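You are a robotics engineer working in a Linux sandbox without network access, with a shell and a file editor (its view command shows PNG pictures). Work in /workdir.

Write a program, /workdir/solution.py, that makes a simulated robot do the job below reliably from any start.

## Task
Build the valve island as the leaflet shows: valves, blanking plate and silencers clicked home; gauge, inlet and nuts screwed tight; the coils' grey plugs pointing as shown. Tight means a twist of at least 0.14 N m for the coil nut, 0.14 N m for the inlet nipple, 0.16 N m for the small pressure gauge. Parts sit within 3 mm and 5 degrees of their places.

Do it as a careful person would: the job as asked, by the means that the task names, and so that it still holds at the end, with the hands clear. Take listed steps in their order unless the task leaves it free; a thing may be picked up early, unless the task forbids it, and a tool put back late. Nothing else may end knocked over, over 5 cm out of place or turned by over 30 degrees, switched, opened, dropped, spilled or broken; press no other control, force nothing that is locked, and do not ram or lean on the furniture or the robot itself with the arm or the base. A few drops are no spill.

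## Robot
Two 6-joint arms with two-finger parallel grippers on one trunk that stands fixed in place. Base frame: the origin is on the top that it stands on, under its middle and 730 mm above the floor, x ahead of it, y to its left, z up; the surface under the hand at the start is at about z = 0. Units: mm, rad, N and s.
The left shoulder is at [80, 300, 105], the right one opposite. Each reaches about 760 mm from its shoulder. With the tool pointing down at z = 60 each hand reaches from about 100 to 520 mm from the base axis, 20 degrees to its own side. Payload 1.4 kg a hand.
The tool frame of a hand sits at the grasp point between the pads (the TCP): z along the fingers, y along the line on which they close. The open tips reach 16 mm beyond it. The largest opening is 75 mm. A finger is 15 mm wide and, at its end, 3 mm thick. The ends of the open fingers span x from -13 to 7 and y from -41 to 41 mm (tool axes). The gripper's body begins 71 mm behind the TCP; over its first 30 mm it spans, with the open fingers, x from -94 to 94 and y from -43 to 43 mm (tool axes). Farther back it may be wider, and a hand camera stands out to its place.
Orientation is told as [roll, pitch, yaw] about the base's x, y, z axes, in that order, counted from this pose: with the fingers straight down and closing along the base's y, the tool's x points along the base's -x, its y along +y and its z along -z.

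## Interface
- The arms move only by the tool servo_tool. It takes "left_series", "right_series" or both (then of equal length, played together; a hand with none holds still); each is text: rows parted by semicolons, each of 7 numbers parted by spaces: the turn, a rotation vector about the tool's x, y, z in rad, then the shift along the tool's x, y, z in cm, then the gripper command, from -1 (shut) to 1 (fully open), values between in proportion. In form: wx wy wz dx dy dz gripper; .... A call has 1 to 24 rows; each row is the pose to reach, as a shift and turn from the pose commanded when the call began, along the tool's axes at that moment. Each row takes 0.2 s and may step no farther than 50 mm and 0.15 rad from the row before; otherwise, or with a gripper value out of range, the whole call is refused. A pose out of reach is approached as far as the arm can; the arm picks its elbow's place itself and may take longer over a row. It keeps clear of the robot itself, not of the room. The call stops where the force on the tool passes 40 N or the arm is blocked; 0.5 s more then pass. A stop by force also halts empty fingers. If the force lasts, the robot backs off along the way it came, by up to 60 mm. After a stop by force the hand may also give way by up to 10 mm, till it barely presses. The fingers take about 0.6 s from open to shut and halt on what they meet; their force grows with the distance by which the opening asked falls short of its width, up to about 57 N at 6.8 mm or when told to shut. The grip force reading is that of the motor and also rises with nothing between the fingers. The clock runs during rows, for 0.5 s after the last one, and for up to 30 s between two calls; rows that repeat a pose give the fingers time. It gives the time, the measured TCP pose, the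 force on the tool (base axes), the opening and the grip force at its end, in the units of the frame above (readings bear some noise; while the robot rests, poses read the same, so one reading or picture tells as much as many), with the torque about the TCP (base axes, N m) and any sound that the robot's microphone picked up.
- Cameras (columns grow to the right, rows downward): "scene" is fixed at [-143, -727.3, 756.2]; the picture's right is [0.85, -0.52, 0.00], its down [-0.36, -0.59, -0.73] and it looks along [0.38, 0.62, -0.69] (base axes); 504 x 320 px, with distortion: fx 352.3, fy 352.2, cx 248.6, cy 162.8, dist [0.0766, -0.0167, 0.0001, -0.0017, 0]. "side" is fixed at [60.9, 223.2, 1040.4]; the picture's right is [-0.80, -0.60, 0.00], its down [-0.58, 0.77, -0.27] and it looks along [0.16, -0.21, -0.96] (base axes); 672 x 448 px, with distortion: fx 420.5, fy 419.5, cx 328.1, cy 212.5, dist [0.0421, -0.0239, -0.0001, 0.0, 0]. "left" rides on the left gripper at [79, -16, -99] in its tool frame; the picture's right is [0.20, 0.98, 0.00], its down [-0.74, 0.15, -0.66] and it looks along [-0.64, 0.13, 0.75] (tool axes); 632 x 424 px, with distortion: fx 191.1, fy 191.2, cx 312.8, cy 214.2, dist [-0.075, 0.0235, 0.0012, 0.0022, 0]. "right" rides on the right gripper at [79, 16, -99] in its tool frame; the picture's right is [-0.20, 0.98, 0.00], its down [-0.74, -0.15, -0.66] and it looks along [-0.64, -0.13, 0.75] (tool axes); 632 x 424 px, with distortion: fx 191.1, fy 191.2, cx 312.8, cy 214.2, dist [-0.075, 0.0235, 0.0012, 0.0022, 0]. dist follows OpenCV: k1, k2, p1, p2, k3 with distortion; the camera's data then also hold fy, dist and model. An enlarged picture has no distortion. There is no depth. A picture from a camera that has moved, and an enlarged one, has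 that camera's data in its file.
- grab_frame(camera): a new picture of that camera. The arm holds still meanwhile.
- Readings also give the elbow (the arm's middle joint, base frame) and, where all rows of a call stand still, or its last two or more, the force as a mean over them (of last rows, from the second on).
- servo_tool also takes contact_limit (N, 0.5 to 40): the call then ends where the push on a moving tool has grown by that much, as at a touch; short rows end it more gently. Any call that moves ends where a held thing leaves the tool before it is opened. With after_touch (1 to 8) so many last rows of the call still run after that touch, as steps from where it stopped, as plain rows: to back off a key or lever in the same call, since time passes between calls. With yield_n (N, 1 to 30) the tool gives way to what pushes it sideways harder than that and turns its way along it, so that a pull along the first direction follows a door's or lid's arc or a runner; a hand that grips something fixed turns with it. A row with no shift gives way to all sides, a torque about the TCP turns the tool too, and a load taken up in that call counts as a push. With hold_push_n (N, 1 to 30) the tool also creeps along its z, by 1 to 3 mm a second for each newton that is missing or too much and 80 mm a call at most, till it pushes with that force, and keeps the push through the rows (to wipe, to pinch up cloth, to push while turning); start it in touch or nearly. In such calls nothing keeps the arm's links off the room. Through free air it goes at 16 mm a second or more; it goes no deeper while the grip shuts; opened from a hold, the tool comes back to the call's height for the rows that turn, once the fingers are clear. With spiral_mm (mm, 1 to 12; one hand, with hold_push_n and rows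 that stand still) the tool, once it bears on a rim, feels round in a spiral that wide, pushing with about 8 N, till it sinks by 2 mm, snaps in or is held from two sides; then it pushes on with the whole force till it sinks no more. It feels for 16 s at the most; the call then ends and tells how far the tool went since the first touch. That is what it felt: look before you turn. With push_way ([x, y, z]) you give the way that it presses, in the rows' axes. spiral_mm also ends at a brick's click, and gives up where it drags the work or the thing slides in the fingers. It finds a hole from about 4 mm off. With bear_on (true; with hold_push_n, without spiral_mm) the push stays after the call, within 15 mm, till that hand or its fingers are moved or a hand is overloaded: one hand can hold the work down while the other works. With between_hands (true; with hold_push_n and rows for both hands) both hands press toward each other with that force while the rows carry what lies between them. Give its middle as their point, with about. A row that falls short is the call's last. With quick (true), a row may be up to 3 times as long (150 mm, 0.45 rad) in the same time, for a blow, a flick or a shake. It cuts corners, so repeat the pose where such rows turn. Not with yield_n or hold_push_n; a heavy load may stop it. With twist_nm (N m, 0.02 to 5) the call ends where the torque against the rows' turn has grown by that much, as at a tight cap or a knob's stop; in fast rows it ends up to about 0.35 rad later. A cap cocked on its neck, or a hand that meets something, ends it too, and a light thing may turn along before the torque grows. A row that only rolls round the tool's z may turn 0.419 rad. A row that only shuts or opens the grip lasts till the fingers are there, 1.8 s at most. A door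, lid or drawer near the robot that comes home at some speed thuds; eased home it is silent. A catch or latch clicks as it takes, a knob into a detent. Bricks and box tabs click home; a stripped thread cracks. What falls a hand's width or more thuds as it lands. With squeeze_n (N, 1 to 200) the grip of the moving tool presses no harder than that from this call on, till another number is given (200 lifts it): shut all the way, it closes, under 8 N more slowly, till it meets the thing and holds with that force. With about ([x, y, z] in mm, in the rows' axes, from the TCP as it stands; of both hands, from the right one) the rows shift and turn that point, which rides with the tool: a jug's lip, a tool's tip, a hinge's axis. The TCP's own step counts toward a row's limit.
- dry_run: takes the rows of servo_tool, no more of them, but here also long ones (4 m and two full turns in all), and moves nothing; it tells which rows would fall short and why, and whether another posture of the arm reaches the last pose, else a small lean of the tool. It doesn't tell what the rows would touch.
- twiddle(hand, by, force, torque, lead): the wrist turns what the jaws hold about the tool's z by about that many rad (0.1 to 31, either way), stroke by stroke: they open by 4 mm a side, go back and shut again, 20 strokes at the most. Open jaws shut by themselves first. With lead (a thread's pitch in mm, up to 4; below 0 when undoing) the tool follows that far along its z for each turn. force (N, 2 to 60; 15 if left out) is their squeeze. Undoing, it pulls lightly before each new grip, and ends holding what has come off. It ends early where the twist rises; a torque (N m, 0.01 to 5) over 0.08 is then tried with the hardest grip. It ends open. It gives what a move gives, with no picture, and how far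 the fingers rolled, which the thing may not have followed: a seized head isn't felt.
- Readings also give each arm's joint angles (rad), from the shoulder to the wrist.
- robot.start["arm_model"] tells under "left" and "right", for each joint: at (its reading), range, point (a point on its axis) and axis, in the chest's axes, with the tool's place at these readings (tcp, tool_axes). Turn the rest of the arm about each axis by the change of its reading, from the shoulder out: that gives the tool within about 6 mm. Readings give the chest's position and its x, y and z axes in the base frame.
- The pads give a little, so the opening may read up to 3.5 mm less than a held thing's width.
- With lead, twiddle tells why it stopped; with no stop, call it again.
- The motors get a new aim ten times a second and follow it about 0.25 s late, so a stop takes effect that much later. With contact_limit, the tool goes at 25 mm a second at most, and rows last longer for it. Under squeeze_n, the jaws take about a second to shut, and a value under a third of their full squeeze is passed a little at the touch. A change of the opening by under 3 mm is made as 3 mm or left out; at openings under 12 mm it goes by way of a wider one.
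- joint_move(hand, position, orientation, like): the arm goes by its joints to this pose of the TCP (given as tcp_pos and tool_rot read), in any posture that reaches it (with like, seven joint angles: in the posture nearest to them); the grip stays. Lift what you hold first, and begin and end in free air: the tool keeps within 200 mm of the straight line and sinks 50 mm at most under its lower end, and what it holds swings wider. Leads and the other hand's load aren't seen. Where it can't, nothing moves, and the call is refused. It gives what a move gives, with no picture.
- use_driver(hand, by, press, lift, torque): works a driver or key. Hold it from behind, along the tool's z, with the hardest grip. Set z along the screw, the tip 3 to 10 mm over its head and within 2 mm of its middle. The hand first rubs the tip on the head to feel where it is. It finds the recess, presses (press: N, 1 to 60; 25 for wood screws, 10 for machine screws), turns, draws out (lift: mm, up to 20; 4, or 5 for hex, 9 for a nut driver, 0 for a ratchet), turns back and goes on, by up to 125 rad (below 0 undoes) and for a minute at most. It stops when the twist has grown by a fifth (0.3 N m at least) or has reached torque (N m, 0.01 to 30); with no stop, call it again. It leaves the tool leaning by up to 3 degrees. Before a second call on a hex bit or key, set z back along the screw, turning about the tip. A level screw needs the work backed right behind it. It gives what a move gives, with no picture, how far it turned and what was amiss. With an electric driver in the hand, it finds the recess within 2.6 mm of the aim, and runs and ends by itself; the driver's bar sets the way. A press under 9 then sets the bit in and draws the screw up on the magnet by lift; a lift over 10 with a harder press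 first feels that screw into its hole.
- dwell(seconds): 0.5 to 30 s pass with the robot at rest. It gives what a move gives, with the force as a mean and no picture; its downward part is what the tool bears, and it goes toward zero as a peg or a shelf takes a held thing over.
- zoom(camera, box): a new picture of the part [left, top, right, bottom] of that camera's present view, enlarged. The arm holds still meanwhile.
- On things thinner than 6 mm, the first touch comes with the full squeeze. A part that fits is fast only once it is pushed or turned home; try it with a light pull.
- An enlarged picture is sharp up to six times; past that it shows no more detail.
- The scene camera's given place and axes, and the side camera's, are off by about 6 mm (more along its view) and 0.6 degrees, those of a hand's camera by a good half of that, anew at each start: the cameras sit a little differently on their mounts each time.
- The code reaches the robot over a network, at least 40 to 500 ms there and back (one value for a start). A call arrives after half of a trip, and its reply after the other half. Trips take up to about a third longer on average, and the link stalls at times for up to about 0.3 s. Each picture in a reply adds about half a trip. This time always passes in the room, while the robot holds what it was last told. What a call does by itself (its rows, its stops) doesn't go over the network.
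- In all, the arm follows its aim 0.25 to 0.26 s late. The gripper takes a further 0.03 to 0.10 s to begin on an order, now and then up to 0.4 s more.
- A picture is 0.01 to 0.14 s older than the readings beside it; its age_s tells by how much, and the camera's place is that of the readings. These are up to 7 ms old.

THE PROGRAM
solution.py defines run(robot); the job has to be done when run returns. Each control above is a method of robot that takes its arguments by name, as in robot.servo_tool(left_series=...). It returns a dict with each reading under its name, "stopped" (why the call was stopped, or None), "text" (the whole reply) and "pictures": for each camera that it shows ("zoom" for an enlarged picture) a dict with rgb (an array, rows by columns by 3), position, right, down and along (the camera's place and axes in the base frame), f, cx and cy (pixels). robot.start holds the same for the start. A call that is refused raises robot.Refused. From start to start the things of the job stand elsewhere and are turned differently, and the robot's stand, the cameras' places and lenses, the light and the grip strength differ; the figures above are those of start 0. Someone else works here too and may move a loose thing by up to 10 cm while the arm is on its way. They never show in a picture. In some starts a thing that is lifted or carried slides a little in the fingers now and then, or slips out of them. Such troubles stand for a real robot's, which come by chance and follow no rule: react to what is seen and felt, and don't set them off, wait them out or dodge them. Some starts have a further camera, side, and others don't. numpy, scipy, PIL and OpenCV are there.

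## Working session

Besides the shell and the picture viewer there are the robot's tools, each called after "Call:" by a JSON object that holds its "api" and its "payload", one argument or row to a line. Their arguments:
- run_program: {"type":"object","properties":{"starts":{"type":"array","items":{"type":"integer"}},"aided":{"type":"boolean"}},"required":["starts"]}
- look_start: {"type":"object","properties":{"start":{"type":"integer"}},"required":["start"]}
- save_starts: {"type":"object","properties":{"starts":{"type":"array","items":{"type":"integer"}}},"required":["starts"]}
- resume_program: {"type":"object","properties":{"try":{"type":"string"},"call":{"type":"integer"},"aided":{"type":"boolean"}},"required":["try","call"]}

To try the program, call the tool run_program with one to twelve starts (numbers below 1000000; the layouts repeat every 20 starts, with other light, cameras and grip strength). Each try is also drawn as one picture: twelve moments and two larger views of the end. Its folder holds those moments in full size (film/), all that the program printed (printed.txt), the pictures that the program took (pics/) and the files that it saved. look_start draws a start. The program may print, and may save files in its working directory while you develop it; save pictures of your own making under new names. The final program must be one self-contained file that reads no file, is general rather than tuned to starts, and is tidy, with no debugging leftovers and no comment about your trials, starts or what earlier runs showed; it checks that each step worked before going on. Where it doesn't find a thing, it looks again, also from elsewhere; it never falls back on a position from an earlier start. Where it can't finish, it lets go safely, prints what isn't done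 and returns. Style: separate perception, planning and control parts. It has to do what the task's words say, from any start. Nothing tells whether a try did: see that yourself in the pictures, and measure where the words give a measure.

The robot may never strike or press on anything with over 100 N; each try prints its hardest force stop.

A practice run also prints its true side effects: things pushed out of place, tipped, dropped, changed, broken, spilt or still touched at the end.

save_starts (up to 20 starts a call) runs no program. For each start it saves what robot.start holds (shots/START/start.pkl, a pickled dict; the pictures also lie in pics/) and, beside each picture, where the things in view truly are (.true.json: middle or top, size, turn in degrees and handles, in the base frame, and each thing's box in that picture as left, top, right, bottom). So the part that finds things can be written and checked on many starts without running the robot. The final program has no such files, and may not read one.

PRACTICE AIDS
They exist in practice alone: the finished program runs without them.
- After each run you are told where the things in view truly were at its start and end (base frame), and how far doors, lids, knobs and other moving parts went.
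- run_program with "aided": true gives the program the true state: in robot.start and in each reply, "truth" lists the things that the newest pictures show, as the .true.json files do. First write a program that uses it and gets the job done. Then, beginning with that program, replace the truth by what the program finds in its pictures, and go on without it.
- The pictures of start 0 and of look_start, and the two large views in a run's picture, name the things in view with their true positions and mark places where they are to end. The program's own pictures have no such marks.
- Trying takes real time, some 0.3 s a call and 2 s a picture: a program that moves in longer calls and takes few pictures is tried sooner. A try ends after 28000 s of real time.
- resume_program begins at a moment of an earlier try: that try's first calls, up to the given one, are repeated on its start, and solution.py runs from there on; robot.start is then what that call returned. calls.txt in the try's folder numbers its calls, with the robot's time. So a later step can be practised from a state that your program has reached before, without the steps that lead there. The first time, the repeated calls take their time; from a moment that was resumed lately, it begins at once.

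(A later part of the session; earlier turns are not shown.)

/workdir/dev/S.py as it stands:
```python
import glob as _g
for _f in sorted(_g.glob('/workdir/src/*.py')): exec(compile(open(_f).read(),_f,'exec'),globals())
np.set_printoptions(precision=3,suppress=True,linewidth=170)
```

View /tmp/a.png

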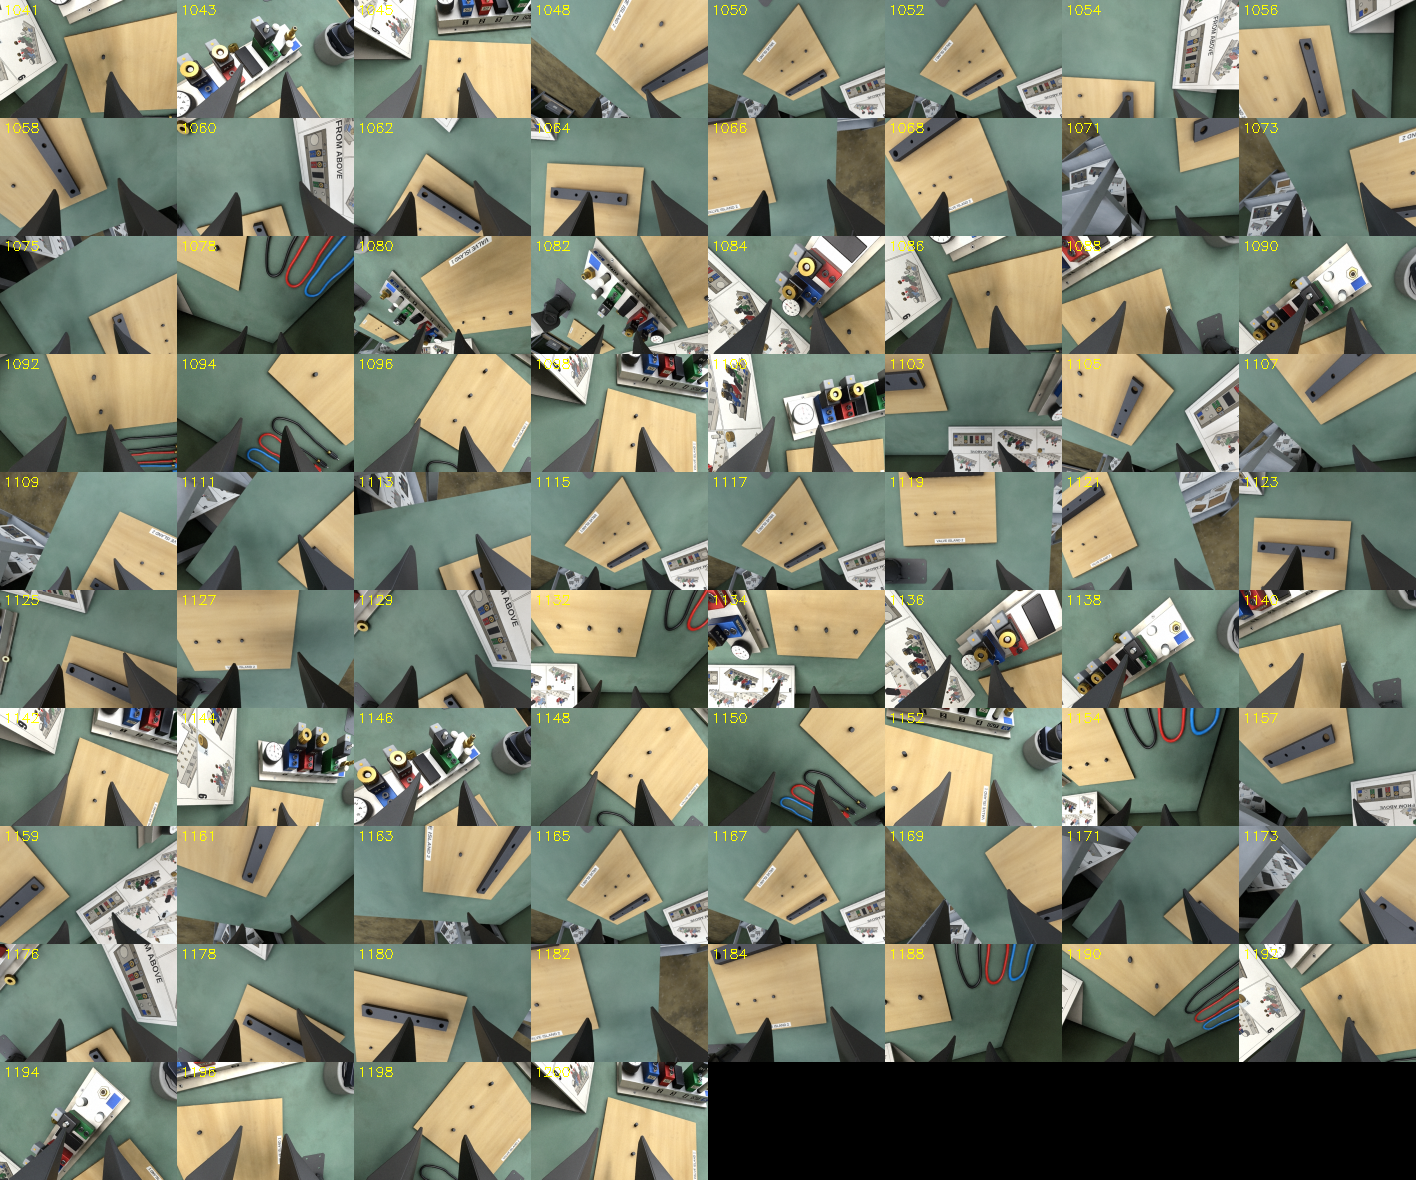

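```bash
cd /workdir && cat src/30_pictures.py src/27_kinds.py; cat dev/D.py
```

```text
# ======================================================================================
# Perception: pictures, and how well a model at a pose agrees with them
# ======================================================================================

# Colour clusters: material, share, then the mean and the spread of log(red / green),
# log(blue / green) and log brightness, with the table's colour brought to TABLE_COLOUR.
TABLE_COLOUR = np.array([84.0, 102.0, 83.0])
PALETTE = [
    (TABLE, 0.97, -0.18, -0.19, 4.58, 0.021, 0.025, 0.17),
    (TABLE, 0.02, -0.19, -0.20, 4.30, 0.025, 0.029, 0.26),
    (TABLE, 0.01, -0.03, -0.16, 4.05, 0.065, 0.070, 0.28),
    (WOOD, 0.95, 0.16, -0.40, 4.86, 0.023, 0.029, 0.16),
    (WOOD, 0.05, 0.18, -0.45, 4.45, 0.023, 0.036, 0.25),
    (ALU, 0.64, 0.03, -0.13, 5.01, 0.022, 0.032, 0.20),
    (ALU, 0.19, 0.05, -0.19, 4.55, 0.029, 0.035, 0.25),
    (ALU, 0.17, -0.02, -0.06, 5.31, 0.037, 0.037, 0.14),
    (WHITE, 0.79, 0.00, -0.09, 5.13, 0.024, 0.031, 0.20),
    (WHITE, 0.12, 0.04, -0.15, 4.50, 0.036, 0.056, 0.39),
    (WHITE, 0.09, -0.05, -0.03, 5.30, 0.045, 0.036, 0.12),
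    (GREY, 0.75, -0.02, -0.04, 4.75, 0.020, 0.025, 0.24),
    (GREY, 0.13, 0.04, -0.13, 4.17, 0.035, 0.050, 0.44),
    (GREY, 0.12, 0.11, -0.27, 3.82, 0.027, 0.060, 0.24),
    (BLACK, 0.37, 0.03, -0.07, 3.45, 0.033, 0.044, 0.43),
    (BLACK, 0.31, -0.01, -0.02, 4.27, 0.022, 0.029, 0.21),
    (BLACK, 0.20, 0.19, -0.37, 3.44, 0.039, 0.078, 0.52),
    (BLACK, 0.11, 0.02, -0.17, 3.05, 0.120, 0.069, 0.38),
    (BRASS, 0.46, 0.22, -0.82, 4.30, 0.040, 0.083, 0.33),
    (BRASS, 0.35, 0.38, -1.18, 3.97, 0.046, 0.119, 0.27),
    (BRASS, 0.12, 0.15, -0.64, 4.79, 0.046, 0.094, 0.31),
    (BRASS, 0.05, 0.05, -0.24, 4.77, 0.074, 0.136, 0.44),
    (BRASS, 0.02, 0.18, -0.95, 3.66, 0.095, 0.119, 0.32),
    (RED, 0.65, 1.33, -0.27, 3.63, 0.120, 0.084, 0.36),
    (RED, 0.27, 1.08, -0.18, 4.19, 0.118, 0.069, 0.36),
    (RED, 0.05, 0.72, -0.42, 3.63, 0.236, 0.113, 0.46),
    (RED, 0.03, 1.02, -0.27, 3.07, 0.140, 0.110, 0.39),
    (BLUE, 0.43, -0.49, 0.52, 4.43, 0.111, 0.090, 0.40),
    (BLUE, 0.41, -0.61, 0.56, 4.13, 0.135, 0.079, 0.41),
    (BLUE, 0.09, -0.21, 0.29, 3.63, 0.121, 0.091, 0.63),
    (BLUE, 0.07, 0.03, -0.01, 4.13, 0.100, 0.148, 0.63),
    (GREEN, 0.35, -0.68, -0.55, 4.32, 0.100, 0.078, 0.30),
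    (GREEN, 0.34, -0.90, -0.69, 3.92, 0.105, 0.074, 0.33),
    (GREEN, 0.23, -0.47, -0.83, 3.29, 0.187, 0.107, 0.38),
    (GREEN, 0.07, -0.13, -0.62, 4.03, 0.130, 0.120, 0.39),
]
ODD_COLOUR = -5.0          # log density granted to any colour in the background
RARITY = 3.5               # log of how much rarer a part's material is than table or board
EDGE_CHANCE = 0.35         # match that a model's edge finds where there is none
RANDOM = np.random.default_rng(0)


def colour_features(rgb):
    red, green, blue = np.moveaxis(np.log(np.asarray(rgb, np.float32) + 8), -1, 0)
    return np.stack([red - green, blue - green, (red + green + blue) / 3], -1)


class Palette:
    """Looks up each material's log density for a colour."""

    LOW, STEP = np.array([-1.5, -1.9, 2.0]), np.array([0.025, 0.03, 0.12])
    SIZE = (140, 100, 34)

    def __init__(self):
        axes = [low + step * np.arange(size)
                for low, step, size in zip(self.LOW, self.STEP, self.SIZE)]
        density = np.full((STEEL + 1, *self.SIZE), 1e-9, np.float32)
        for material, share, *numbers in PALETTE:
            for part, widening in ((0.95, 1.25), (0.05, 3.0)):
                bells = [np.exp(-0.5 * ((axis - mean) / spread) ** 2) / (2.5 * spread) for
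                         axis, mean, spread in zip(axes, numbers[:3], widening * np.array(numbers[3:]))]
                density[material] += part * share * np.einsum("i,j,k", *bells)
        self.density = np.log(density).reshape(STEEL + 1, -1)
        expected = self.density - np.where(np.arange(STEEL + 1) <= WOOD, 0, RARITY)[:, None]
        self.rival = np.array([np.delete(expected, material, 0).max(0).clip(ODD_COLOUR)
                               for material in range(STEEL + 1)], np.float32)

    def odds(self, codes, materials, behind):
        """From -1 to 1: how much the colours speak for the materials, against what may be behind."""
        rival = self.rival[materials, codes]
        rival = np.where(behind == TABLE, rival, np.maximum(rival, self.density[behind, codes]))
        return np.clip((self.density[materials, codes] - rival) / 3, -1, 1) * (materials != STEEL)

    def codes(self, rgb):
        cells = np.rint((colour_features(rgb) - self.LOW) / self.STEP).astype(np.int32)
        return np.ravel_multi_index(np.moveaxis(cells, -1, 0), self.SIZE, mode="clip").astype(np.int32)


COLOURS = Palette()


def white_balance(images):
    """Channel gains that bring the commonest greenish colour, the table's, to TABLE_COLOUR."""
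    pixels = np.concatenate([cv2.blur(image, (5, 5))[::5, ::5].reshape(-1, 3) for image in images])
    features, middle = colour_features(pixels), colour_features(TABLE_COLOUR)
    for reach in (0.17, 0.12, 0.08, 0.06):
        near = (norm(features[:, :2] - middle[:2]) < reach) & (features[:, 2] > 4.0)
        if not near.any():
            return np.ones(3)
        middle = np.median(features[near], 0)
    return TABLE_COLOUR / np.median(pixels[near], 0)


class Picture:
    """An undistorted picture, its camera's pose and what stands in front of the scene."""

    def __init__(self, data, camera, gains, arm=None, joints=None):
        self.data, self.rgb, self.camera, self.gains = data, data["rgb"], camera, gains
        self.arm, self.joints = arm, joints                 # which took it, and in what posture
        self.focal, self.centre = data["f"], np.array([data["cx"], data["cy"]])
        self.size = np.array(self.rgb.shape[1::-1])
        self.in_front = []                                  # (shape, pose in the camera's frame)
        self.behind = np.full(self.rgb.shape[:2], TABLE, np.uint8)

    def recalibrate(self):
        """Places the camera by what is now known of its arm."""
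        self.camera = self.arm.tool_at(self.joints) @ self.arm.mount

    @cached_property
    def smooth(self):
        return cv2.GaussianBlur(self.rgb.astype(np.float32), (0, 0), 0.8)

    @cached_property
    def codes(self):
        return COLOURS.codes(self.smooth * self.gains.astype(np.float32))

    @cached_property
    def open(self):
        mask = np.ones(self.rgb.shape[:2], np.uint8)
        for shape, place in self.in_front:
            for solid in shape.solids:
                self.paint(mask, carry(place, solid.corners), 0, 0.5)
        return mask > 0

    def pixels(self, local):
        return local[..., :2] / np.maximum(local[..., 2:], 5) * self.focal + self.centre

    def holds(self, pixels, border=1):
        return ((pixels >= border) & (pixels < self.size - 1 - border)).all(-1)

    def paint(self, image, corners, value, grown):
        """Fills the outline of a convex piece, given in the camera's frame."""
        ahead, back = corners[corners[:, 2] > 10], corners[corners[:, 2] <= 10]
        if len(ahead):
            share = (ahead[:, None, 2:] - 10) / (ahead[:, None, 2:] - back[:, 2:])
            cuts = (ahead[:, None] + share * (back - ahead[:, None])).reshape(-1, 3)
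            outline = cv2.convexHull(np.rint(self.pixels(np.r_[ahead, cuts])).astype(np.int32))
            cv2.fillConvexPoly(image, outline, value)
            width = int(2 * grown * self.focal / ahead[:, 2].mean())
            cv2.polylines(image, [outline], True, value, max(width, 1))

    def expect(self, things):
        """Notes the known things, whose colours then don't speak for anything else."""
        self.behind[:] = TABLE
        pieces = [(carry(inverse(self.camera) @ place, solid.corners), solid.material)
                  for shape, place in things for solid in shape.solids
                  if solid.material not in (WOOD, STEEL)]
        for corners, material in sorted(pieces, key=lambda piece: -norm(piece[0].mean(0))):
            self.paint(self.behind, corners, material, 1.5)

    def indices(self, pixels):
        return tuple(np.moveaxis(np.rint(pixels.clip(0, self.size - 1)).astype(np.int32), -1, 0)[::-1])

    def shade(self, local):
        """The brightness that the darkest quarter of these points stays under."""
        return np.percentile(self.smooth[self.indices(self.pixels(local))].mean(-1), 25) + 0.3

    def evidence(self, local, materials):
        """For points in the camera's frame: from -1 to 1 for their material; and if seen."""
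        pixels = self.pixels(local)
        row, column = self.indices(pixels)
        seen = self.holds(pixels) & self.open[row, column] & (local[..., 2] > 20)
        return seen * COLOURS.odds(self.codes[row, column], materials, self.behind[row, column]), seen

    def edges_across(self, pixels, normals, reach):
        """Along each normal: where the picture has edges, and how clear they are (0 to 1)."""
        step = max(0.7, reach / 14)
        offsets = np.arange(-int(reach / step) - 2, int(reach / step) + 3) * step
        line = pixels[:, None] + offsets[:, None] * normals[:, None]
        aside = 1.5 * normals[:, None, ::-1] * [-1, 1]
        profile = sum(cv2.remap(self.smooth, (line + k * aside).astype(np.float32), None,
                                cv2.INTER_LINEAR, borderMode=cv2.BORDER_REPLICATE)
                      for k in (-1, 0, 1)) / 3
        slope = (profile[:, 2:] - profile[:, :-2]) / (2 * min(step, 1.5))
        level = cv2.blur(profile, (5, 1))[:, 2:-2] + 25
        before, here, after = (norm(part / level)
                               for part in (slope[:, :-2], slope[:, 1:-1], slope[:, 2:]))
        peak = (here > before) & (here >= after)
        lean = (before - after) / np.minimum(before - 2 * here + after, -1e-9)
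        return offsets[2:-2] + 0.5 * step * lean * peak, peak * here ** 2 / (here ** 2 + 0.04 ** 2)


def colour_support(shape, places, picture, distance):
    """For each pose: the area (mm^2 at that distance) with the right colours, and all that is seen."""
    points, materials, areas = shape.looks
    local = inverse(picture.camera) @ places
    eyes = inverse(local)[:, :3, 3] - shape.centre
    sight = (eyes @ shape.SIGHTS.T).argmax(1)
    odds, seen = picture.evidence(carry(local, points[sight]), materials[sight])
    area = areas[sight] * (distance / norm(eyes)) ** 2
    return odds.mean(1) * area, (seen & (materials[sight] != STEEL)).mean(1) * area


class EdgeMatch:
    """The edges of a shape at a pose beside those of a picture, linear in a change of pose."""

    def __init__(self, shape, place, picture, width, others):
        local = inverse(picture.camera) @ place
        shown = shape.visible_edges(inverse(local)[:3, 3])
        points = carry(local, shape.points[shown])
        seen = (points[:, 2] > 20) & picture.holds(picture.pixels(points), 2)
        nearby = [(other, inverse(picture.camera) @ at) for other, at in others]
        for other, at in picture.in_front + nearby:
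            back = inverse(at)
            seen[seen] = ~other.hides(carry(back, points[seen]), back[:3, 3], 0.7)
        self.shown, points = shown[seen], points[seen]
        self.length = 0.0
        if len(points) < 4:
            return
        pixels, scale = picture.pixels(points), picture.focal / points[:, 2]
        ahead = points + 0.01 * shape.tangents[self.shown] @ local[:3, :3].T
        along = (picture.pixels(ahead) - pixels) / 0.01
        normals = unit(along)[:, ::-1] * [-1, 1]
        self.weights = shape.lengths[self.shown] * np.clip(norm(along) / scale, 0, 1)
        self.length = self.weights.sum()
        self.width = max(1.0, width * np.median(scale))
        self.offsets, self.clarity = picture.edges_across(pixels, normals, 2.5 * self.width)
        slant = -(normals * points[:, :2]).sum(1) / points[:, 2]
        self.pull = np.c_[normals, slant] * scale[:, None] @ local[:3, :3]
        self.rates = np.c_[self.pull, np.cross(shape.points[self.shown], self.pull)]

    def after(self, step):
        """Each point's distance from its best edge, and the match with it."""
        errors = self.offsets - (self.rates @ step)[:, None]
        match = self.clarity * np.exp(-0.5 * (errors / self.width) ** 2)
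        best = np.arange(len(match)), match.argmax(1)
        return errors[best], match[best]

    def equations(self, step):
        errors, match = self.after(step)
        weighted = self.rates.T * (match * self.weights / (4 * self.width ** 2))
        return weighted @ self.rates, weighted @ errors, match @ self.weights


@dataclass
class Fit:
    place: np.ndarray
    matched: float = 0.0                     # mm of the model's edges that the pictures show
    length: float = 0.0                      # mm that they should show
    information: np.ndarray = None
    slack: list = field(default_factory=list)
    colour: float = 0.0                      # from -1 to 1: how well the colours agree
    score: float = 0.0                       # all evidence for it, in mm^2

    @property
    def share(self):
        return self.matched / max(self.length, 1e-6)


def information(shift_spread, turn_spread):
    spread = np.r_[np.broadcast_to(shift_spread, 3), np.broadcast_to(turn_spread, 3)]
    return np.diag(1.0 / spread ** 2)


def fit_edges(shape, start, pictures, widths, prior, others=(), expected=None):
    """Draws the shape's edges onto the pictures', from ever narrower bands (mm).

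    Of several pictures each may be a little off by itself, as the joints have play."""
    expected = start if expected is None else expected
    play = information(0.8, 0.004) if len(pictures) > 1 else information(1e-3, 1e-5)
    fit = Fit(start, information=prior, slack=[np.zeros(6) for _ in pictures])
    for width in widths:
        matches = [(EdgeMatch(shape, fit.place @ as_pose(slack), picture, width, others), slack)
                   for picture, slack in zip(pictures, fit.slack)]
        matches = [(match, slack, slack.copy()) for match, slack in matches if match.length]
        step, departure = np.zeros(6), between(expected, fit.place)
        for _ in range(5):
            fit.information, push, fit.matched = prior.copy(), -prior @ (departure + step), 0.0
            terms = []
            for match, slack, first in matches:
                stiffness, pull, matched = match.equations(step + slack - first)
                give, own = np.linalg.inv(stiffness + play), pull - play @ slack
                fit.information += stiffness - stiffness @ give @ stiffness
                push += pull - stiffness @ give @ own
                fit.matched += matched
                terms.append((slack, give, own, stiffness))
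            change = np.linalg.solve(fit.information, push)
            step += change
            for slack, give, own, stiffness in terms:
                slack += give @ (own - stiffness @ change)
        fit.place, fit.length = fit.place @ as_pose(step), sum(m[0].length for m in matches)
    return fit


def climb(shape, seeds, pictures, rounds, spread, penalty=None):
    """Improves the poses by random steps, for their colours, and keeps the best unlike ones.

    Each round: poses kept, steps tried from each, their size in units of the spread (base axes)."""
    distances = [np.median(norm(carry(seeds, [shape.centre])[:, 0] - picture.camera[:3, 3]))
                 for picture in pictures]
    for kept, tries, size in rounds:
        steps = RANDOM.normal(size=(len(seeds), tries, 6)) * spread * size
        steps[:, 0] = 0
        steps[:, 1:tries // 2, 3:] = 0
        centres = pose(position=carry(seeds, [shape.centre]))
        trials = (centres @ as_pose(steps) @ inverse(centres) @ seeds[:, None]).reshape(-1, 4, 4)
        scores = np.mean([colour_support(shape, trials, picture, distance)[0]
                          for picture, distance in zip(pictures, distances)], 0)
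        scores = (scores - penalty(trials) if penalty else scores).reshape(-1, tries)
        seeds = trials[np.arange(len(seeds)) * tries + scores.argmax(1)]
        order = np.argsort(-scores.max(1))
        seeds, scores = seeds[order], scores.max(1)[order]
        chosen = shape.unlike(seeds, 2.5 * spread[0] * size + 1, kept)
        seeds, scores = seeds[chosen], scores[chosen]
    return seeds, scores
# ======================================================================================
# Geometry: the kinds of parts, and where the leaflet puts them
# ======================================================================================

@dataclass(eq=False)
class Kind:
    name: str
    shape: Shape
    colours: tuple                    # the materials that give it away from afar
    ups: list                         # its directions that point up when it rests
    stands: list                      # those of them in which it may be set down
    slack: float                      # the tilt from which it settles into them by itself
    grips: list                       # (point, closing direction, width)
    twins: list = ()                  # turns that change its looks but little
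    flips: list = ()                  # turns, other than about z, that change nothing
    holes: list = ()                  # marks of blind holes that alone tell it from a twin
    body: Shape = None                # what bears on table and pads, if not the shape as it looks

    def __post_init__(self):
        self.body = self.body or self.shape

    @cached_property
    def turns(self):
        """All turns that change nothing."""
        turns = turn(Z, circle_steps(min(self.shape.folds, 24)))
        return np.concatenate([turns, *[turns @ flip for flip in self.flips]])


def half_turns(centre, *axes):
    return [shift(*centre) @ turn(axis, np.pi) @ inverse(shift(*centre)) for axis in axes]


def valve_kind(name, colour):
    grips = [((0, y, 18), X, 24.2) for y in (-12, 0, 12)] + [((0, 0, z), Y, 57.5) for z in (15, 20)]
    return Kind(name, valve_shape(colour), (colour,), [Z, X, -X, Y, -Y], [Z, X, -X], 0.26,
                [*grips, ((0, STEM, 45), Y, 8.9)], half_turns((0, 0, 15), X, Y, Z))


BLUE_VALVE, RED_VALVE, GREEN_VALVE = (valve_kind(f"{name} valve", colour) for name, colour
                                      in (("blue", BLUE), ("red", RED), ("green", GREEN)))
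COIL_KIND = Kind("coil", COIL, (BLACK,), [Z, X, -X, -Z, Y], [Z, X, -X, Y], 0.26,
                 [((0, 0, 14), X, 23), ((0, 0, 19), X, 23), ((0, 7.875, 17), Y, 42.65),
                  ((0, -5, 14), Z, 26.9)],
                 half_turns((0, 0, 14), Y))
PLATE_KIND = Kind("blanking plate", PLATE, (BLACK,), [Z, X, -Z], [Z, X], 0.3,
                  [((0, 0, z), Y, 57.4) for z in (4, 8, 12)] + [((0, y, 9), X, 24.2) for y in (-12, 0, 12)]
                  + [((0, 0, 8), Z, 15.3)], half_turns((0, 0, 8), Y), holes=PLATE.marks)
NUT_KIND = Kind("coil nut", NUT, (BRASS,), [Z, X], [Z], 0.4, [((0, 0, 7), Y, 20.45), ((0, 0, 6), Z, 11.6)],
                flips=half_turns((0, 0, 6), X))
SILENCER_KIND = Kind("silencer", SILENCER, (WHITE,), [X], [X], 0.0,
                     [*[((0, 0, z), Y, 14.85) for z in (30, 39, 22, 15, 45)], ((0, 0, 25), Z, 49)])
NIPPLE_KIND = Kind("inlet nipple", NIPPLE, (BRASS,), [X, Z], [Z, X], 0.0,
                   [*[((0, 0, 29), way, 11.3) for way in turn(Z, circle_steps(24)[:4])[:, :3, 0]],
                    ((0, 0, 37), Y, 11.3), ((0, 0, 15), X, 19.95), ((0, 0, 15), Y, 22.4),
                    ((0, 0, 21), Z, 41.6), ((3, 0, 21), Z, 41.6)],
                   [*half_turns((0, 0, 17), X), turn(Z, np.pi / 6)], body=NIPPLE_BODY)
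GAUGE_LEANING = unit([0.73, 0, 0.68])
GAUGE_KIND = Kind("gauge", GAUGE, (WHITE, BLACK), [Z, GAUGE_LEANING, X, -Z], [GAUGE_LEANING, X], 0.13,
                  [((0, 0, 26), Y, 39.7), ((0, 0, 17.6), Z, 35.05)])


@dataclass(eq=False)
class Seat:
    """Where a part belongs, in the manifold's frame, and how it gets there."""

    kind: Kind
    at: tuple
    way: str                          # "screw", "click" or "slide"
    travel: float                     # from the first touch to home
    lean: float                       # the most by which the tool may lean from the part's axis
    torque: float = 0.0               # N m that count as tight
    wrench: tuple = None              # the TCP's height on the part, and the width, for tightening

    @property
    def centred(self):
        return shift(*self.at)


# The leaflet's steps, in its order.  Stems and grey plugs point away from the blue tag.
VALVE_STATIONS = [STATIONS[index] for index in (0, 1, 3)]
SEATS = [
    Seat(GAUGE_KIND, (GAUGE_PORT, 0, TOP - 7.5), "screw", 7.5, 0.0, 0.16, (35, 39.7)),
    Seat(NIPPLE_KIND, (INLET_PORT, 0, TOP - 8), "screw", 8, 0.0, 0.14, (27.5, 23)),
    *[Seat(SILENCER_KIND, (SILENCER_PORT, y, TOP - 11.7), "click", 11.2, 0.95) for y in (21, -21)],
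    Seat(BLUE_VALVE, (STATIONS[0], 0, TOP), "click", 8, 0.3),
    Seat(RED_VALVE, (STATIONS[1], 0, TOP), "click", 8, 0.3),
    Seat(PLATE_KIND, (STATIONS[2], 0, TOP), "click", 8, 0.3),
    Seat(GREEN_VALVE, (STATIONS[3], 0, TOP), "click", 8, 0.3),
    *[Seat(COIL_KIND, (x, STEM, TOP + VALVE_HEIGHT), "slide", 37, 0.45) for x in VALVE_STATIONS],
    *[Seat(NUT_KIND, (x, STEM, TOP + VALVE_HEIGHT + COIL_HEIGHT), "screw", 9, 0.0, 0.14, (20.5, 20.45))
      for x in VALVE_STATIONS],
]
NEEDED = Counter(seat.kind for seat in SEATS)


def seats_of(kind):
    return [seat for seat in SEATS if seat.kind is kind]


@dataclass(eq=False)
class Thing:
    """A shape at a pose.  Parts have a kind; they are loose, held or fitted."""

    shape: Shape
    place: np.ndarray
    kind: Kind = None
    state: str = "loose"
    seat: Seat = None
    confirmed: bool = False           # close views have told it from its look-alike turns

    @property
    def centre(self):
        return carry(self.place, self.shape.centre)

    def __iter__(self):
        return iter((self.shape, self.place))
"""dev helpers"""
import sys,pickle,glob,time; sys.path[:0]=['/workdir/tools','/workdir/dev']
from S import *
import S as SRC
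from sheet import sheet
from truth import truth
FOOT={'left':np.array([60,300,0.]),'right':np.array([60,-300,0.])}
def read_pose(r,h): return pose(Rotation.from_euler('xyz',r[h+'_tool_rot']).as_matrix(),r[h+'_tcp_pos'])@TOOL_DOWN
def cam_of(p):
    u,_,vt=np.linalg.svd(np.array([p['right'],p['down'],p['along']],float).T); return pose(u@vt,p['position'])
def load_old(pat):
    out=[]
    for f in sorted(glob.glob(pat)):
        D=pickle.load(open(f,'rb')); L=D['log']
        for l in L:
            l['run']=f; l['start']=D['start']
            if l['pic']['rgb'].ndim<3: l['pic']['rgb']=cv2.imdecode(l['pic']['rgb'],1)
        for h in('left','right'):
            ls=[l for l in L if l['hand']==h]
            if not ls: continue
            g=white_balance([D['start']['pictures'][h]['rgb']]+[l['pic']['rgb'] for l in ls[:12]])
            for l in ls:
                l['P']=P=Picture(l['pic'],cam_of(l['pic']),g); l['T']=read_pose(l['r'],h); l['q']=backward(FOOT[h],l['T'])
                gap=l['r'][h+'_finger_gap']; P.in_front=[(Shape(finger_solids(gap),spacing=20),inverse(P.camera)@l['T'])]
        out+=L
    return out
def draw(P,things,k=1,im=None,cols=((255,0,255),(0,255,255),(255,255,0),(0,0,255))):
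    if im is None: im=cv2.resize(np.ascontiguousarray(P.rgb[...,::-1]),None,fx=k,fy=k,interpolation=cv2.INTER_CUBIC)
    for n,(sh,place) in enumerate(things):
        C=inverse(P.camera)@place; i=sh.visible_edges(inverse(C)[:3,3]); Q=carry(C,sh.points[i]); Q=Q[Q[:,2]>10]
        for u,v in (P.pixels(Q)+.5)*k-.5:
            if abs(u)<5000 and abs(v)<5000: cv2.circle(im,(int(round(u*16)),int(round(v*16))),10,cols[n%len(cols)],-1,cv2.LINE_AA,4)
    return im
def around(P,point,im,half,k=1,out=300):
    C=carry(inverse(P.camera),point); u,v=(P.pixels(C)+.5)*k-.5; r=half*P.focal/max(C[2],20)*k
    M=np.array([[out/2/r,0,out/2-u*out/2/r],[0,out/2/r,out/2-v*out/2/r]]); return cv2.warpAffine(im,M,(out,out),flags=cv2.INTER_CUBIC)
def bundle(make,par,views,widths=(.5,.3,.2,.15,.15),fixed=(),prior=None,verbose=True,free=True):
    """views: [picture, place, others]"""
    par=dict(par); names=[k for k in par if k not in fixed]; prior=information(20,.3) if prior is None else prior
    for w in widths:
        sh=make(par,None); dP=[]
        for k in names:
            q=dict(par); q[k]+=0.001; s2=make(q,sh.counts); dP.append((s2.points-sh.points)/0.001)
        dP=np.array(dP); n=len(names); terms=[EdgeMatch(sh,v[1],v[0],w,v[2]) for v in views]
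        for t in terms:
            if t.length: t.rates=np.c_[t.rates,np.einsum('knj,nj->nk',dP[:,t.shown],t.pull)]
        d=[np.zeros(6) for v in views]; x=np.zeros(n)
        for _ in range(5):
            Hs=np.eye(n)/2**2; bs=-x/2**2; keep=[]; scs=[]
            for t,di in zip(terms,d):
                if not t.length: keep.append(None); continue
                H,b,m=t.equations(np.r_[di,x]); scs.append(m/t.length)
                A=np.linalg.inv(H[:6,:6]+prior); b[:6]-=prior@di; Hs+=H[6:,6:]-H[6:,:6]@A@H[:6,6:]; bs+=b[6:]-H[6:,:6]@A@b[:6]; keep.append((A,H[:6,6:],b[:6]))
            dx=np.linalg.solve(Hs,bs); x+=dx
            for di,kp in zip(d,keep):
                if kp: di+=kp[0]@(kp[2]-kp[1]@dx)
        if free:
            for v,di in zip(views,d): v[1]=v[1]@as_pose(di)
        for k,xi in zip(names,x): par[k]+=xi
    if verbose: print(round(np.mean(scs),3),{k:round(float(par[k]),2) for k in names})
    return par
def load(pat):
    """new-style logs: pictures with calibrated cameras"""
    out=[]
    for f in sorted(glob.glob(pat)):
        D=pickle.load(open(f,'rb')); res=[l for l in D['log'] if l['tag']=='result'][-1]; L=[l for l in D['log'] if 'pic' in l]
        s=int(f.split('start')[1].split('/')[0])
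        for l in L: l['pic']['rgb']=cv2.imdecode(l['pic']['rgb'],1)
        for i,h in enumerate(('left','right')):
            ls=[l for l in L if l['hand']==h]; g=white_balance([l['pic']['rgb'] for l in ls[:14]])
            for l in ls:
                l.update(run=f,s=s,res=res,i=i); l['q']=backward(FOOT[h],read_pose(l['r'],h)); l['T']=forward(FOOT[h],l['q']+res['errors'][i])
                l['P']=P=Picture(l['pic'],l['T']@res['mounts'][i],g); P.in_front=[(Shape(finger_solids(l['r'][h+'_finger_gap']),spacing=50),inverse(res['mounts'][i]))]
        out+=L
    return out
def pics(run):
    """pictures logged by dev/log.py"""
    L=pickle.load(open(f'/workdir/runs/{run}/pics.pkl','rb'))
    class Lazy(dict):
        def __missing__(l,k):
            d=dict(l['pic']); d['rgb']=np.ascontiguousarray(cv2.imdecode(d['rgb'],1)[...,::-1]); P=Picture(d,l['camera'],l['gains'])
            P.in_front=[(hand_in_view(round(l['gap'],1)),inverse(l['mount']))]; P.n=l['n']; P.joints=l['joints']; l['P']=P; return P
    return [Lazy(l) for l in L]
```

```bash
cd /workdir && cat src/25_models.py; cat tools/S.py tools/ed.py; grep -h "slip\|left the tool" runs/04[0-4]*/log.txt | cut -c1-150 | sed 's/the held thing.*//' | awk '{print $1,$2}' | sort | uniq -c | sort -rn | head
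```

```text
TOP, STUD_TOP = 32.0, 40.0
STATIONS = (-75.0, -33.0, 9.0, 51.0)
GAUGE_PORT, SILENCER_PORT, INLET_PORT = -122.0, 88.0, 124.0


def manifold_shape():
    places = [(x, y) for x in STATIONS for y in (-15, 15)]
    studs = [lathe(BRASS, (7.95, TOP), (7.95, 38.6), (5.8, STUD_TOP), at=at, sides=16) for at in places]
    ports = [disc(STEEL, size, x, y, TOP) for size, x, y in
             [(11.2, GAUGE_PORT, 0), (14.5, INLET_PORT, 0),
              (6.8, SILENCER_PORT, -21), (6.8, SILENCER_PORT, 21)]]
    tag = Mark(rectangle(112.1, 136.1, -32, -14.1), shift(0, 0, TOP), BLUE)
    return Shape([prism(ALU, rectangle(-145.5, 145.5, -49.5, 49.5), 0.5, 6),
                  prism(ALU, rectangle(-141.55, 141.55, -33.55, 33.55), 6, TOP - 0.2), *studs],
                 [tag, *ports], 4)


MANIFOLD = manifold_shape()


def board_shape(*fixtures):
    label = Mark(rectangle(-126.5, -115.3, -40.5, 40.5), shift(0, 0, BOARD_TOP), WHITE)
    return Shape([prism(WOOD, rectangle(-129.7, 129.7, -124.7, 124.7), 0, BOARD_TOP), *fixtures],
                 [label], 4)


BOARD_TOP = 9.0
VALVE_BOARD = board_shape(*[lathe(BLACK, (7, BOARD_TOP), (7, 18.5), at=(55, y), sides=12)
                            for y in (-70, 0, 70)])
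FITTINGS_BOARD = board_shape(prism(BLACK, rectangle(42.3, 68, -94.7, 94.7), BOARD_TOP, 24.6),
                             *[lathe(BLACK, (5.8, BOARD_TOP), (5.8, 16.5), at=(-55, y), sides=12)
                               for y in (-20, 30, 80)])
LEAFLET = Shape([Solid([(x, y, z) for x, z in ((0, 1), (149, 259), (149, 1)) for y in (-210, 210)],
                       WHITE)], spacing=6)
TABLE_DEPTH, TABLE_WIDTH = 760.0, 1232.0
TABLE_TOP = Shape([prism(TABLE, rectangle(-TABLE_DEPTH, 0, -TABLE_WIDTH / 2, TABLE_WIDTH / 2), -1, 0)],
                  spacing=15)


def block(x0, x1, y0, y1, height):
    return Shape([prism(BLACK, rectangle(x0, x1, y0, y1), 0, height)], spacing=1000)


POLE = Shape([lathe(BLACK, (100, 0), (100, 900), sides=12)], spacing=1000)
FOOT_PLATE = block(-80, 60, -105, 105, 12)
FOOT_GUARD = block(-100, 80, -145, 145, 65)            # the robot keeps its hands out of this
PARKED_ARM = block(-60, 300, -90, 90, 600)
WALLS = [block(-1100, 300, *sorted([side * (TABLE_WIDTH / 2 - 10), side * 1000]), 900) for side in (1, -1)]


def hexagon(across_flats):
    return ring(across_flats / np.cos(np.pi / 6), 6)


def valve_shape(colour):
    fittings = [lathe(STEEL, (9, 29.8), (9, 37), at=(0, y), sides=16) for y in (-8.9, -21.9)]
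    label = Mark(rectangle(-8, 8, 13, 22), shift(0, -28.75, 0) @ turn(X, np.pi / 2), WHITE)
    return Shape([prism(colour, rectangle(-12.1, 12.1, -28.75, 28.75), 0.2, 29.8),
                  lathe(STEEL, (8.9, 29.8), (8.9, 58), at=(0, STEM), sides=16),
                  lathe(STEEL, (7.3, 58), (7.3, 67), at=(0, STEM), sides=16), *fittings],
                 [label, *[disc(STEEL, 8.8, 0, y, 0.2, down=True) for y in (-15, 15)]])


STEM, VALVE_HEIGHT, COIL_HEIGHT = 14.1, 30.0, 28.0
COIL = Shape([prism(BLACK, rectangle(-11.5, 11.5, -13.45, 13.45), 0.55, 27.45),
              prism(GREY, rectangle(-8.65, 8.65, 13.45, 29.2), 6.55, 25.05),
              lathe(BRASS, (3.9, 25.05), (3.9, 26), at=(0, 22), sides=16)],
             [disc(STEEL, 10, 0, 0, 27.45), disc(STEEL, 10, 0, 0, 0.55, down=True)])
PLATE = Shape([prism(BLACK, rectangle(-12.1, 12.1, -28.7, 28.7), 0.35, 15.65)],
              [disc(STEEL, 8.8, 0, y, 0.35, down=True) for y in (-15, 15)], folds=2)
NUT = Shape([lathe(BRASS, (20.45, 0.2), (20.45, 11.8))],
            [disc(STEEL, 9.6, 0, 0, 11.8), disc(STEEL, 9.6, 0, 0, 0.2, down=True)], folds=1000)
SILENCER = Shape([lathe(BLACK, (5.7, 0.5), (5.7, 11.7), sides=16),
                  lathe(BLACK, (15.3, 11.7), (15.3, 17.5)),
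                  lathe(WHITE, (14.85, 17.5), (14.85, 47.4), (10.95, 49.5))], folds=1000)
NIPPLE = Shape([lathe(BRASS, (12.9, 0.2), (12.9, 8.55)), prism(BRASS, hexagon(19.95), 8.55, 21.1),
                lathe(BRASS, (11.3, 21.1), (11.3, 31.9)), lathe(BRASS, (8.8, 31.9), (8.8, 34.8)),
                lathe(BRASS, (11.3, 34.8), (11.3, 40.7), (8.6, 41.8))],
               [disc(STEEL, 7, 0, 0, 41.8)], folds=6)
NIPPLE_BODY = Shape([Solid(carry(turn(Z, np.pi / 6), solid.corners), BRASS) for solid in NIPPLE.solids])
GAUGE = Shape([lathe(BRASS, (9.1, 0.1), (9.1, 8.5), sides=16), prism(BRASS, hexagon(13.8), 8.5, 14.9),
               lathe(BLACK, (35.9, 14.9), (39.7, 17.1), (39.7, 34.1), (36.1, 35.15), sides=36)],
              [Mark(ring(35.9, 36), shift(0, 0, 35.15), WHITE)], folds=1000)


def finger_solids(gap):
    def level(side, back, front, inner, outer, z):
        return rectangle(back, front, *sorted(side * (gap / 2 + np.array([inner, outer])))), z
    levels = [(-7.7, 4, 0.2, 3.4, 16), (-24.8, 3.9, 0.35, 5.4, -4.7), (-66.8, 4.3, 3.4, 22.8, -48)]
    return [loft(BLACK, level(side, *levels[k]), level(side, *levels[k + 1]))
            for side in (-1, 1) for k in (0, 1)]


def finger_outline(gap):
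    """The fingers as their camera sees them: by their outline alone."""
    shape = Shape(finger_solids(gap), spacing=1.0)
    shape.rounded[:] = True
    return shape


def hand_shape(gap, side):
    """Fingers, their roots, the rails, the motor, and the camera on its stalk."""
    def root(sign):
        span = sorted(sign * (gap / 2 + np.array([0, 24])))
        return prism(BLACK, rectangle(-95, 4, *span), -63, -46)
    lens = np.array([80, -16 * side, -103])
    cube = [lens + 19 * np.array(way) for way in (*np.eye(3), *-np.eye(3))]
    cube += [lens + [0, y, 0] + 16 * way for y in (-12, 12) for way in (X, -X, Z, -Z)]
    stalk = [end + 5 * way for end in (lens, [-20, 0, -112]) for way in (Y, -Y, Z, -Z)]
    return Shape([*finger_solids(gap), root(-1), root(1),
                  prism(BLACK, rectangle(-94, 4, -43, 43), -82, -62),
                  lathe(BLACK, (60, -190), (60, -82), at=(-44, 0), sides=8),
                  Solid(cube, BLACK), Solid(stalk, BLACK)], spacing=9.0)


@lru_cache(20)
def hand_in_view(gap):
    return Shape(hand_shape(gap, 1).solids[:-2], spacing=1000)
def sub(f,a,b):
    f=f if '/' in f else '/workdir/src/'+f
    s=open(f).read(); assert s.count(a)==1,(f,a,s.count(a)); open(f,'w').write(s.replace(a,b))
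def cut(f,a,b,new=''):
    f=f if '/' in f else '/workdir/src/'+f
    s=open(f).read(); assert s.count(a)==1,(f,a,s.count(a)); i=s.index(a); j=s.index(b,i) if b else len(s); open(f,'w').write(s[:i]+new+s[j:])
     14 GO FAILED
      9 refit 0.84
      7 refit 0.83
      3 refit 0.86
      3 refit 0.85
      3 refit 0.80
      3 refit 0.79
      3 green valve:
      3 coil: the
      3 coil nut:cat: tools/S.py: No such file or directory
```

```bash
cd /workdir && cat src/20_solids.py | sed -n 60,190p; cat dev/S.py; cat dev/t17.py
```

```text
def ring(diameter, sides=24):
    angles = circle_steps(sides)
    return diameter / 2 * np.c_[np.cos(angles), np.sin(angles)]


def rectangle(x0, x1, y0, y1):
    return np.array([[x0, y0], [x1, y0], [x1, y1], [x0, y1]], float)


def loft(material, *levels):
    """The solid through outlines at heights: (outline, z), ..."""
    return Solid(np.vstack([np.c_[line, np.full(len(line), z)] for line, z in levels]), material)


def prism(material, outline, bottom, top):
    return loft(material, (outline, bottom), (outline, top))


def lathe(material, *profile, at=(0, 0), sides=24):
    """The round solid with these (diameter, z) pairs."""
    return loft(material, *[(ring(diameter, sides) + at, z) for diameter, z in profile])


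def disc(material, diameter, x, y, z, down=False):
    return Mark(ring(diameter, 20), shift(x, y, z) @ turn(X, np.pi * down), material)


class Shape:
    """Solids and marks that look the same `folds` times in a turn about z."""

    SIGHTS = sphere_points(150)
    SEEN_POINTS = 128

    def __init__(self, solids, marks=(), spacing=1.5, folds=1, counts=None):
        self.solids, self.marks, self.folds = solids, marks, folds
        self.corners = np.concatenate([solid.corners for solid in solids])
        volumes = [solid.volume for solid in solids]
        self.centre = np.average([solid.centre for solid in solids], 0, volumes)
        self.radius = norm(self.corners - self.centre).max()
        edges = np.array([edge for piece in [*solids, *marks] for edge in piece.edges])
        spans = edges[:, 1] - edges[:, 0]
        self.counts = np.ceil(norm(spans) / spacing).astype(int) if counts is None else counts
        owner = np.repeat(np.arange(len(edges)), self.counts)
        share = np.concatenate([(np.arange(count) + 0.5) / count for count in self.counts])
        self.points = edges[owner, 0] + share[:, None] * spans[owner]
        self.tangents, self.lengths = unit(spans)[owner], (norm(spans) / self.counts)[owner]
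        self.sides = edges[owner, 2:]
        bend = (self.sides[:, 0] * self.sides[:, 1]).sum(1)
        self.rounded = (bend > 0.9) & (bend < 0.9999)

    def hides(self, points, eye, grown=-0.15):
        hidden = np.zeros(len(points), bool)
        for solid in self.solids:
            hidden[~hidden] = solid.hides(points[~hidden], eye, grown)
        return hidden

    def depth(self, points):
        return np.max([solid.depth(points) for solid in self.solids], 0)

    def apart(self, first, second):
        """About how far the shape's points lie apart at two poses, look-alike turns aside."""
        change = inverse(first) @ second
        twist = np.arctan2(change[..., 1, 0] - change[..., 0, 1], change[..., 0, 0] + change[..., 1, 1])
        period = 2 * np.pi / self.folds
        angle = np.hypot(tilt_of(change), (twist + period / 2) % period - period / 2)
        centre = change[..., :3, :3] @ self.centre + change[..., :3, 3]
        return np.hypot(norm(centre - self.centre), 0.7 * self.radius * angle)

    def nearest(self, place, other):
        """The look-alike turn of a pose that is nearest to the other."""
        change = inverse(place) @ other
        twist, period = np.arctan2(change[1, 0] - change[0, 1], change[0, 0] + change[1, 1]), 2 * np.pi / self.folds
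        return place @ turn(Z, period * np.rint(twist / period))

    def unlike(self, places, distance, count):
        """The first poses that lie this far from all before them."""
        chosen, left = [], np.arange(len(places))
        while len(left) and len(chosen) < count:
            chosen.append(left[0])
            left = left[self.apart(places[left[0]], places[left]) > distance]
        return chosen

    def visible_edges(self, eye):
        facing = (self.sides * unit(eye - self.points)[:, None]).sum(2)
        shown = np.flatnonzero(np.where(self.rounded, facing.prod(1) < 0, facing.max(1) > 0.08))
        return shown[~self.hides(self.points[shown], eye)]

    def surface(self, count):
        """Evenly spread surface points, their normals and materials, and the area of each."""
        triangles = np.concatenate([solid.triangles for solid in self.solids])
        normals = np.concatenate([solid.normals for solid in self.solids])
        materials = np.concatenate([[s.material] * len(s.triangles) for s in self.solids])
        areas = norm(np.cross(*np.swapaxes(triangles[:, 1:] - triangles[:, :1], 0, 1))) / 2
        chosen = np.searchsorted(areas.cumsum(), (np.arange(count) + 0.5) / count * areas.sum())
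        u, v = (np.arange(count)[:, None] * [0.754877666, 0.569840291] % 1).T
        shares = np.c_[1 - np.sqrt(u), np.sqrt(u) * (1 - v), np.sqrt(u) * v]
        points, materials = (shares[..., None] * triangles[chosen]).sum(1), materials[chosen]
        for mark in self.marks:
            materials[mark.covers(points)] = mark.material
        return points, normals[chosen], materials, areas.sum() / count

    @cached_property
    def outline(self):
        """Few points that span the shape: its hull's corners and some of its surface."""
        corners = self.corners[ConvexHull(self.corners).vertices]
        return np.r_[corners[::1 + len(corners) // 40], self.surface(30)[0]]

    @cached_property
    def looks(self):
        """For each of SIGHTS: points spread over what is seen, their materials, its area."""
        points, normals, materials, area = self.surface(2500)
        seen, areas = [], []
        for sight in self.SIGHTS:
            weights = (normals @ sight).clip(0)
            front = np.flatnonzero(weights)
            lifted = points[front] + 0.3 * normals[front]
            weights[front[self.hides(lifted, self.centre + 200 * sight)]] = 0
            spread = (np.arange(self.SEEN_POINTS) + 0.5) / self.SEEN_POINTS * weights.sum()
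            seen.append(np.searchsorted(weights.cumsum(), spread))
            areas.append(weights.sum() * area)
        seen = np.array(seen)
        return points[seen].astype(np.float32), materials[seen], np.array(areas)


def joined(pieces):
    """One shape of several (shape, pose)."""
    return Shape([Solid(carry(place, solid.corners), solid.material)
                  for shape, place in pieces for solid in shape.solids],
                 [Mark(mark.outline, place @ mark.place, mark.material)
                  for shape, place in pieces for mark in shape.marks], spacing=2.0)
import glob as _g
for _f in sorted(_g.glob('/workdir/src/*.py')): exec(compile(open(_f).read(),_f,'exec'),globals())
np.set_printoptions(precision=3,suppress=True,linewidth=170)
from D import *
exec(open('/workdir/dev/log.py').read().replace("def print(*a,**k):","def _pr(*a,**k):"))
run='043_start106'
L=pics(run)
ims=[]
import os; print([l for l in open(f'/workdir/runs/{run}/states.txt')][10:20])
for st,lo,hi in (('m593',593,604),('m604',604,609),('m689',689,701),('m701',701,706)):
    cell=load_state(None,f'/workdir/runs/{run}/{st}.st'); sc=cell.scene; part=sc.loose(PLATE_KIND)[0]
    print(st,part.place[2,:3].round(2))
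    for l in L:
        if lo<l['n']<=hi:
            P=l['P']; f=sc.refit(part,[P],1.0); p=f.place if f.place[2,2]<0 else f.place@PLATE_KIND.twins[0]
            o=[]
            for hole in PLATE.marks:
                local=inverse(P.camera)@p@hole.place
                mouth, face = (carry(local, np.c_[scale * hole.outline, np.zeros(len(hole.outline))]) for scale in (0.5, 1.7))
                o.append('%.1f/%.1f ev%.1f hs%.0f'%(P.brightness(mouth),P.brightness(face),np.median(P.evidence(face, np.full(len(face), BLACK))[0]),hole_support(hole,p,P)))
            print(l['n'],l['by'],'%.2f'%f.share,*o)
            im=np.clip(P.rgb[...,::-1].astype(float)*2.5,0,255).astype(np.uint8)
            ims.append(around(P,carry(f.place,part.shape.centre),im,42,1,280))
ims+=[ims[0]*0]*(-len(ims)%5)
cv2.imwrite('/tmp/a.png',np.vstack([np.hstack(ims[i:i+5]) for i in range(0,len(ims),5)]))
```

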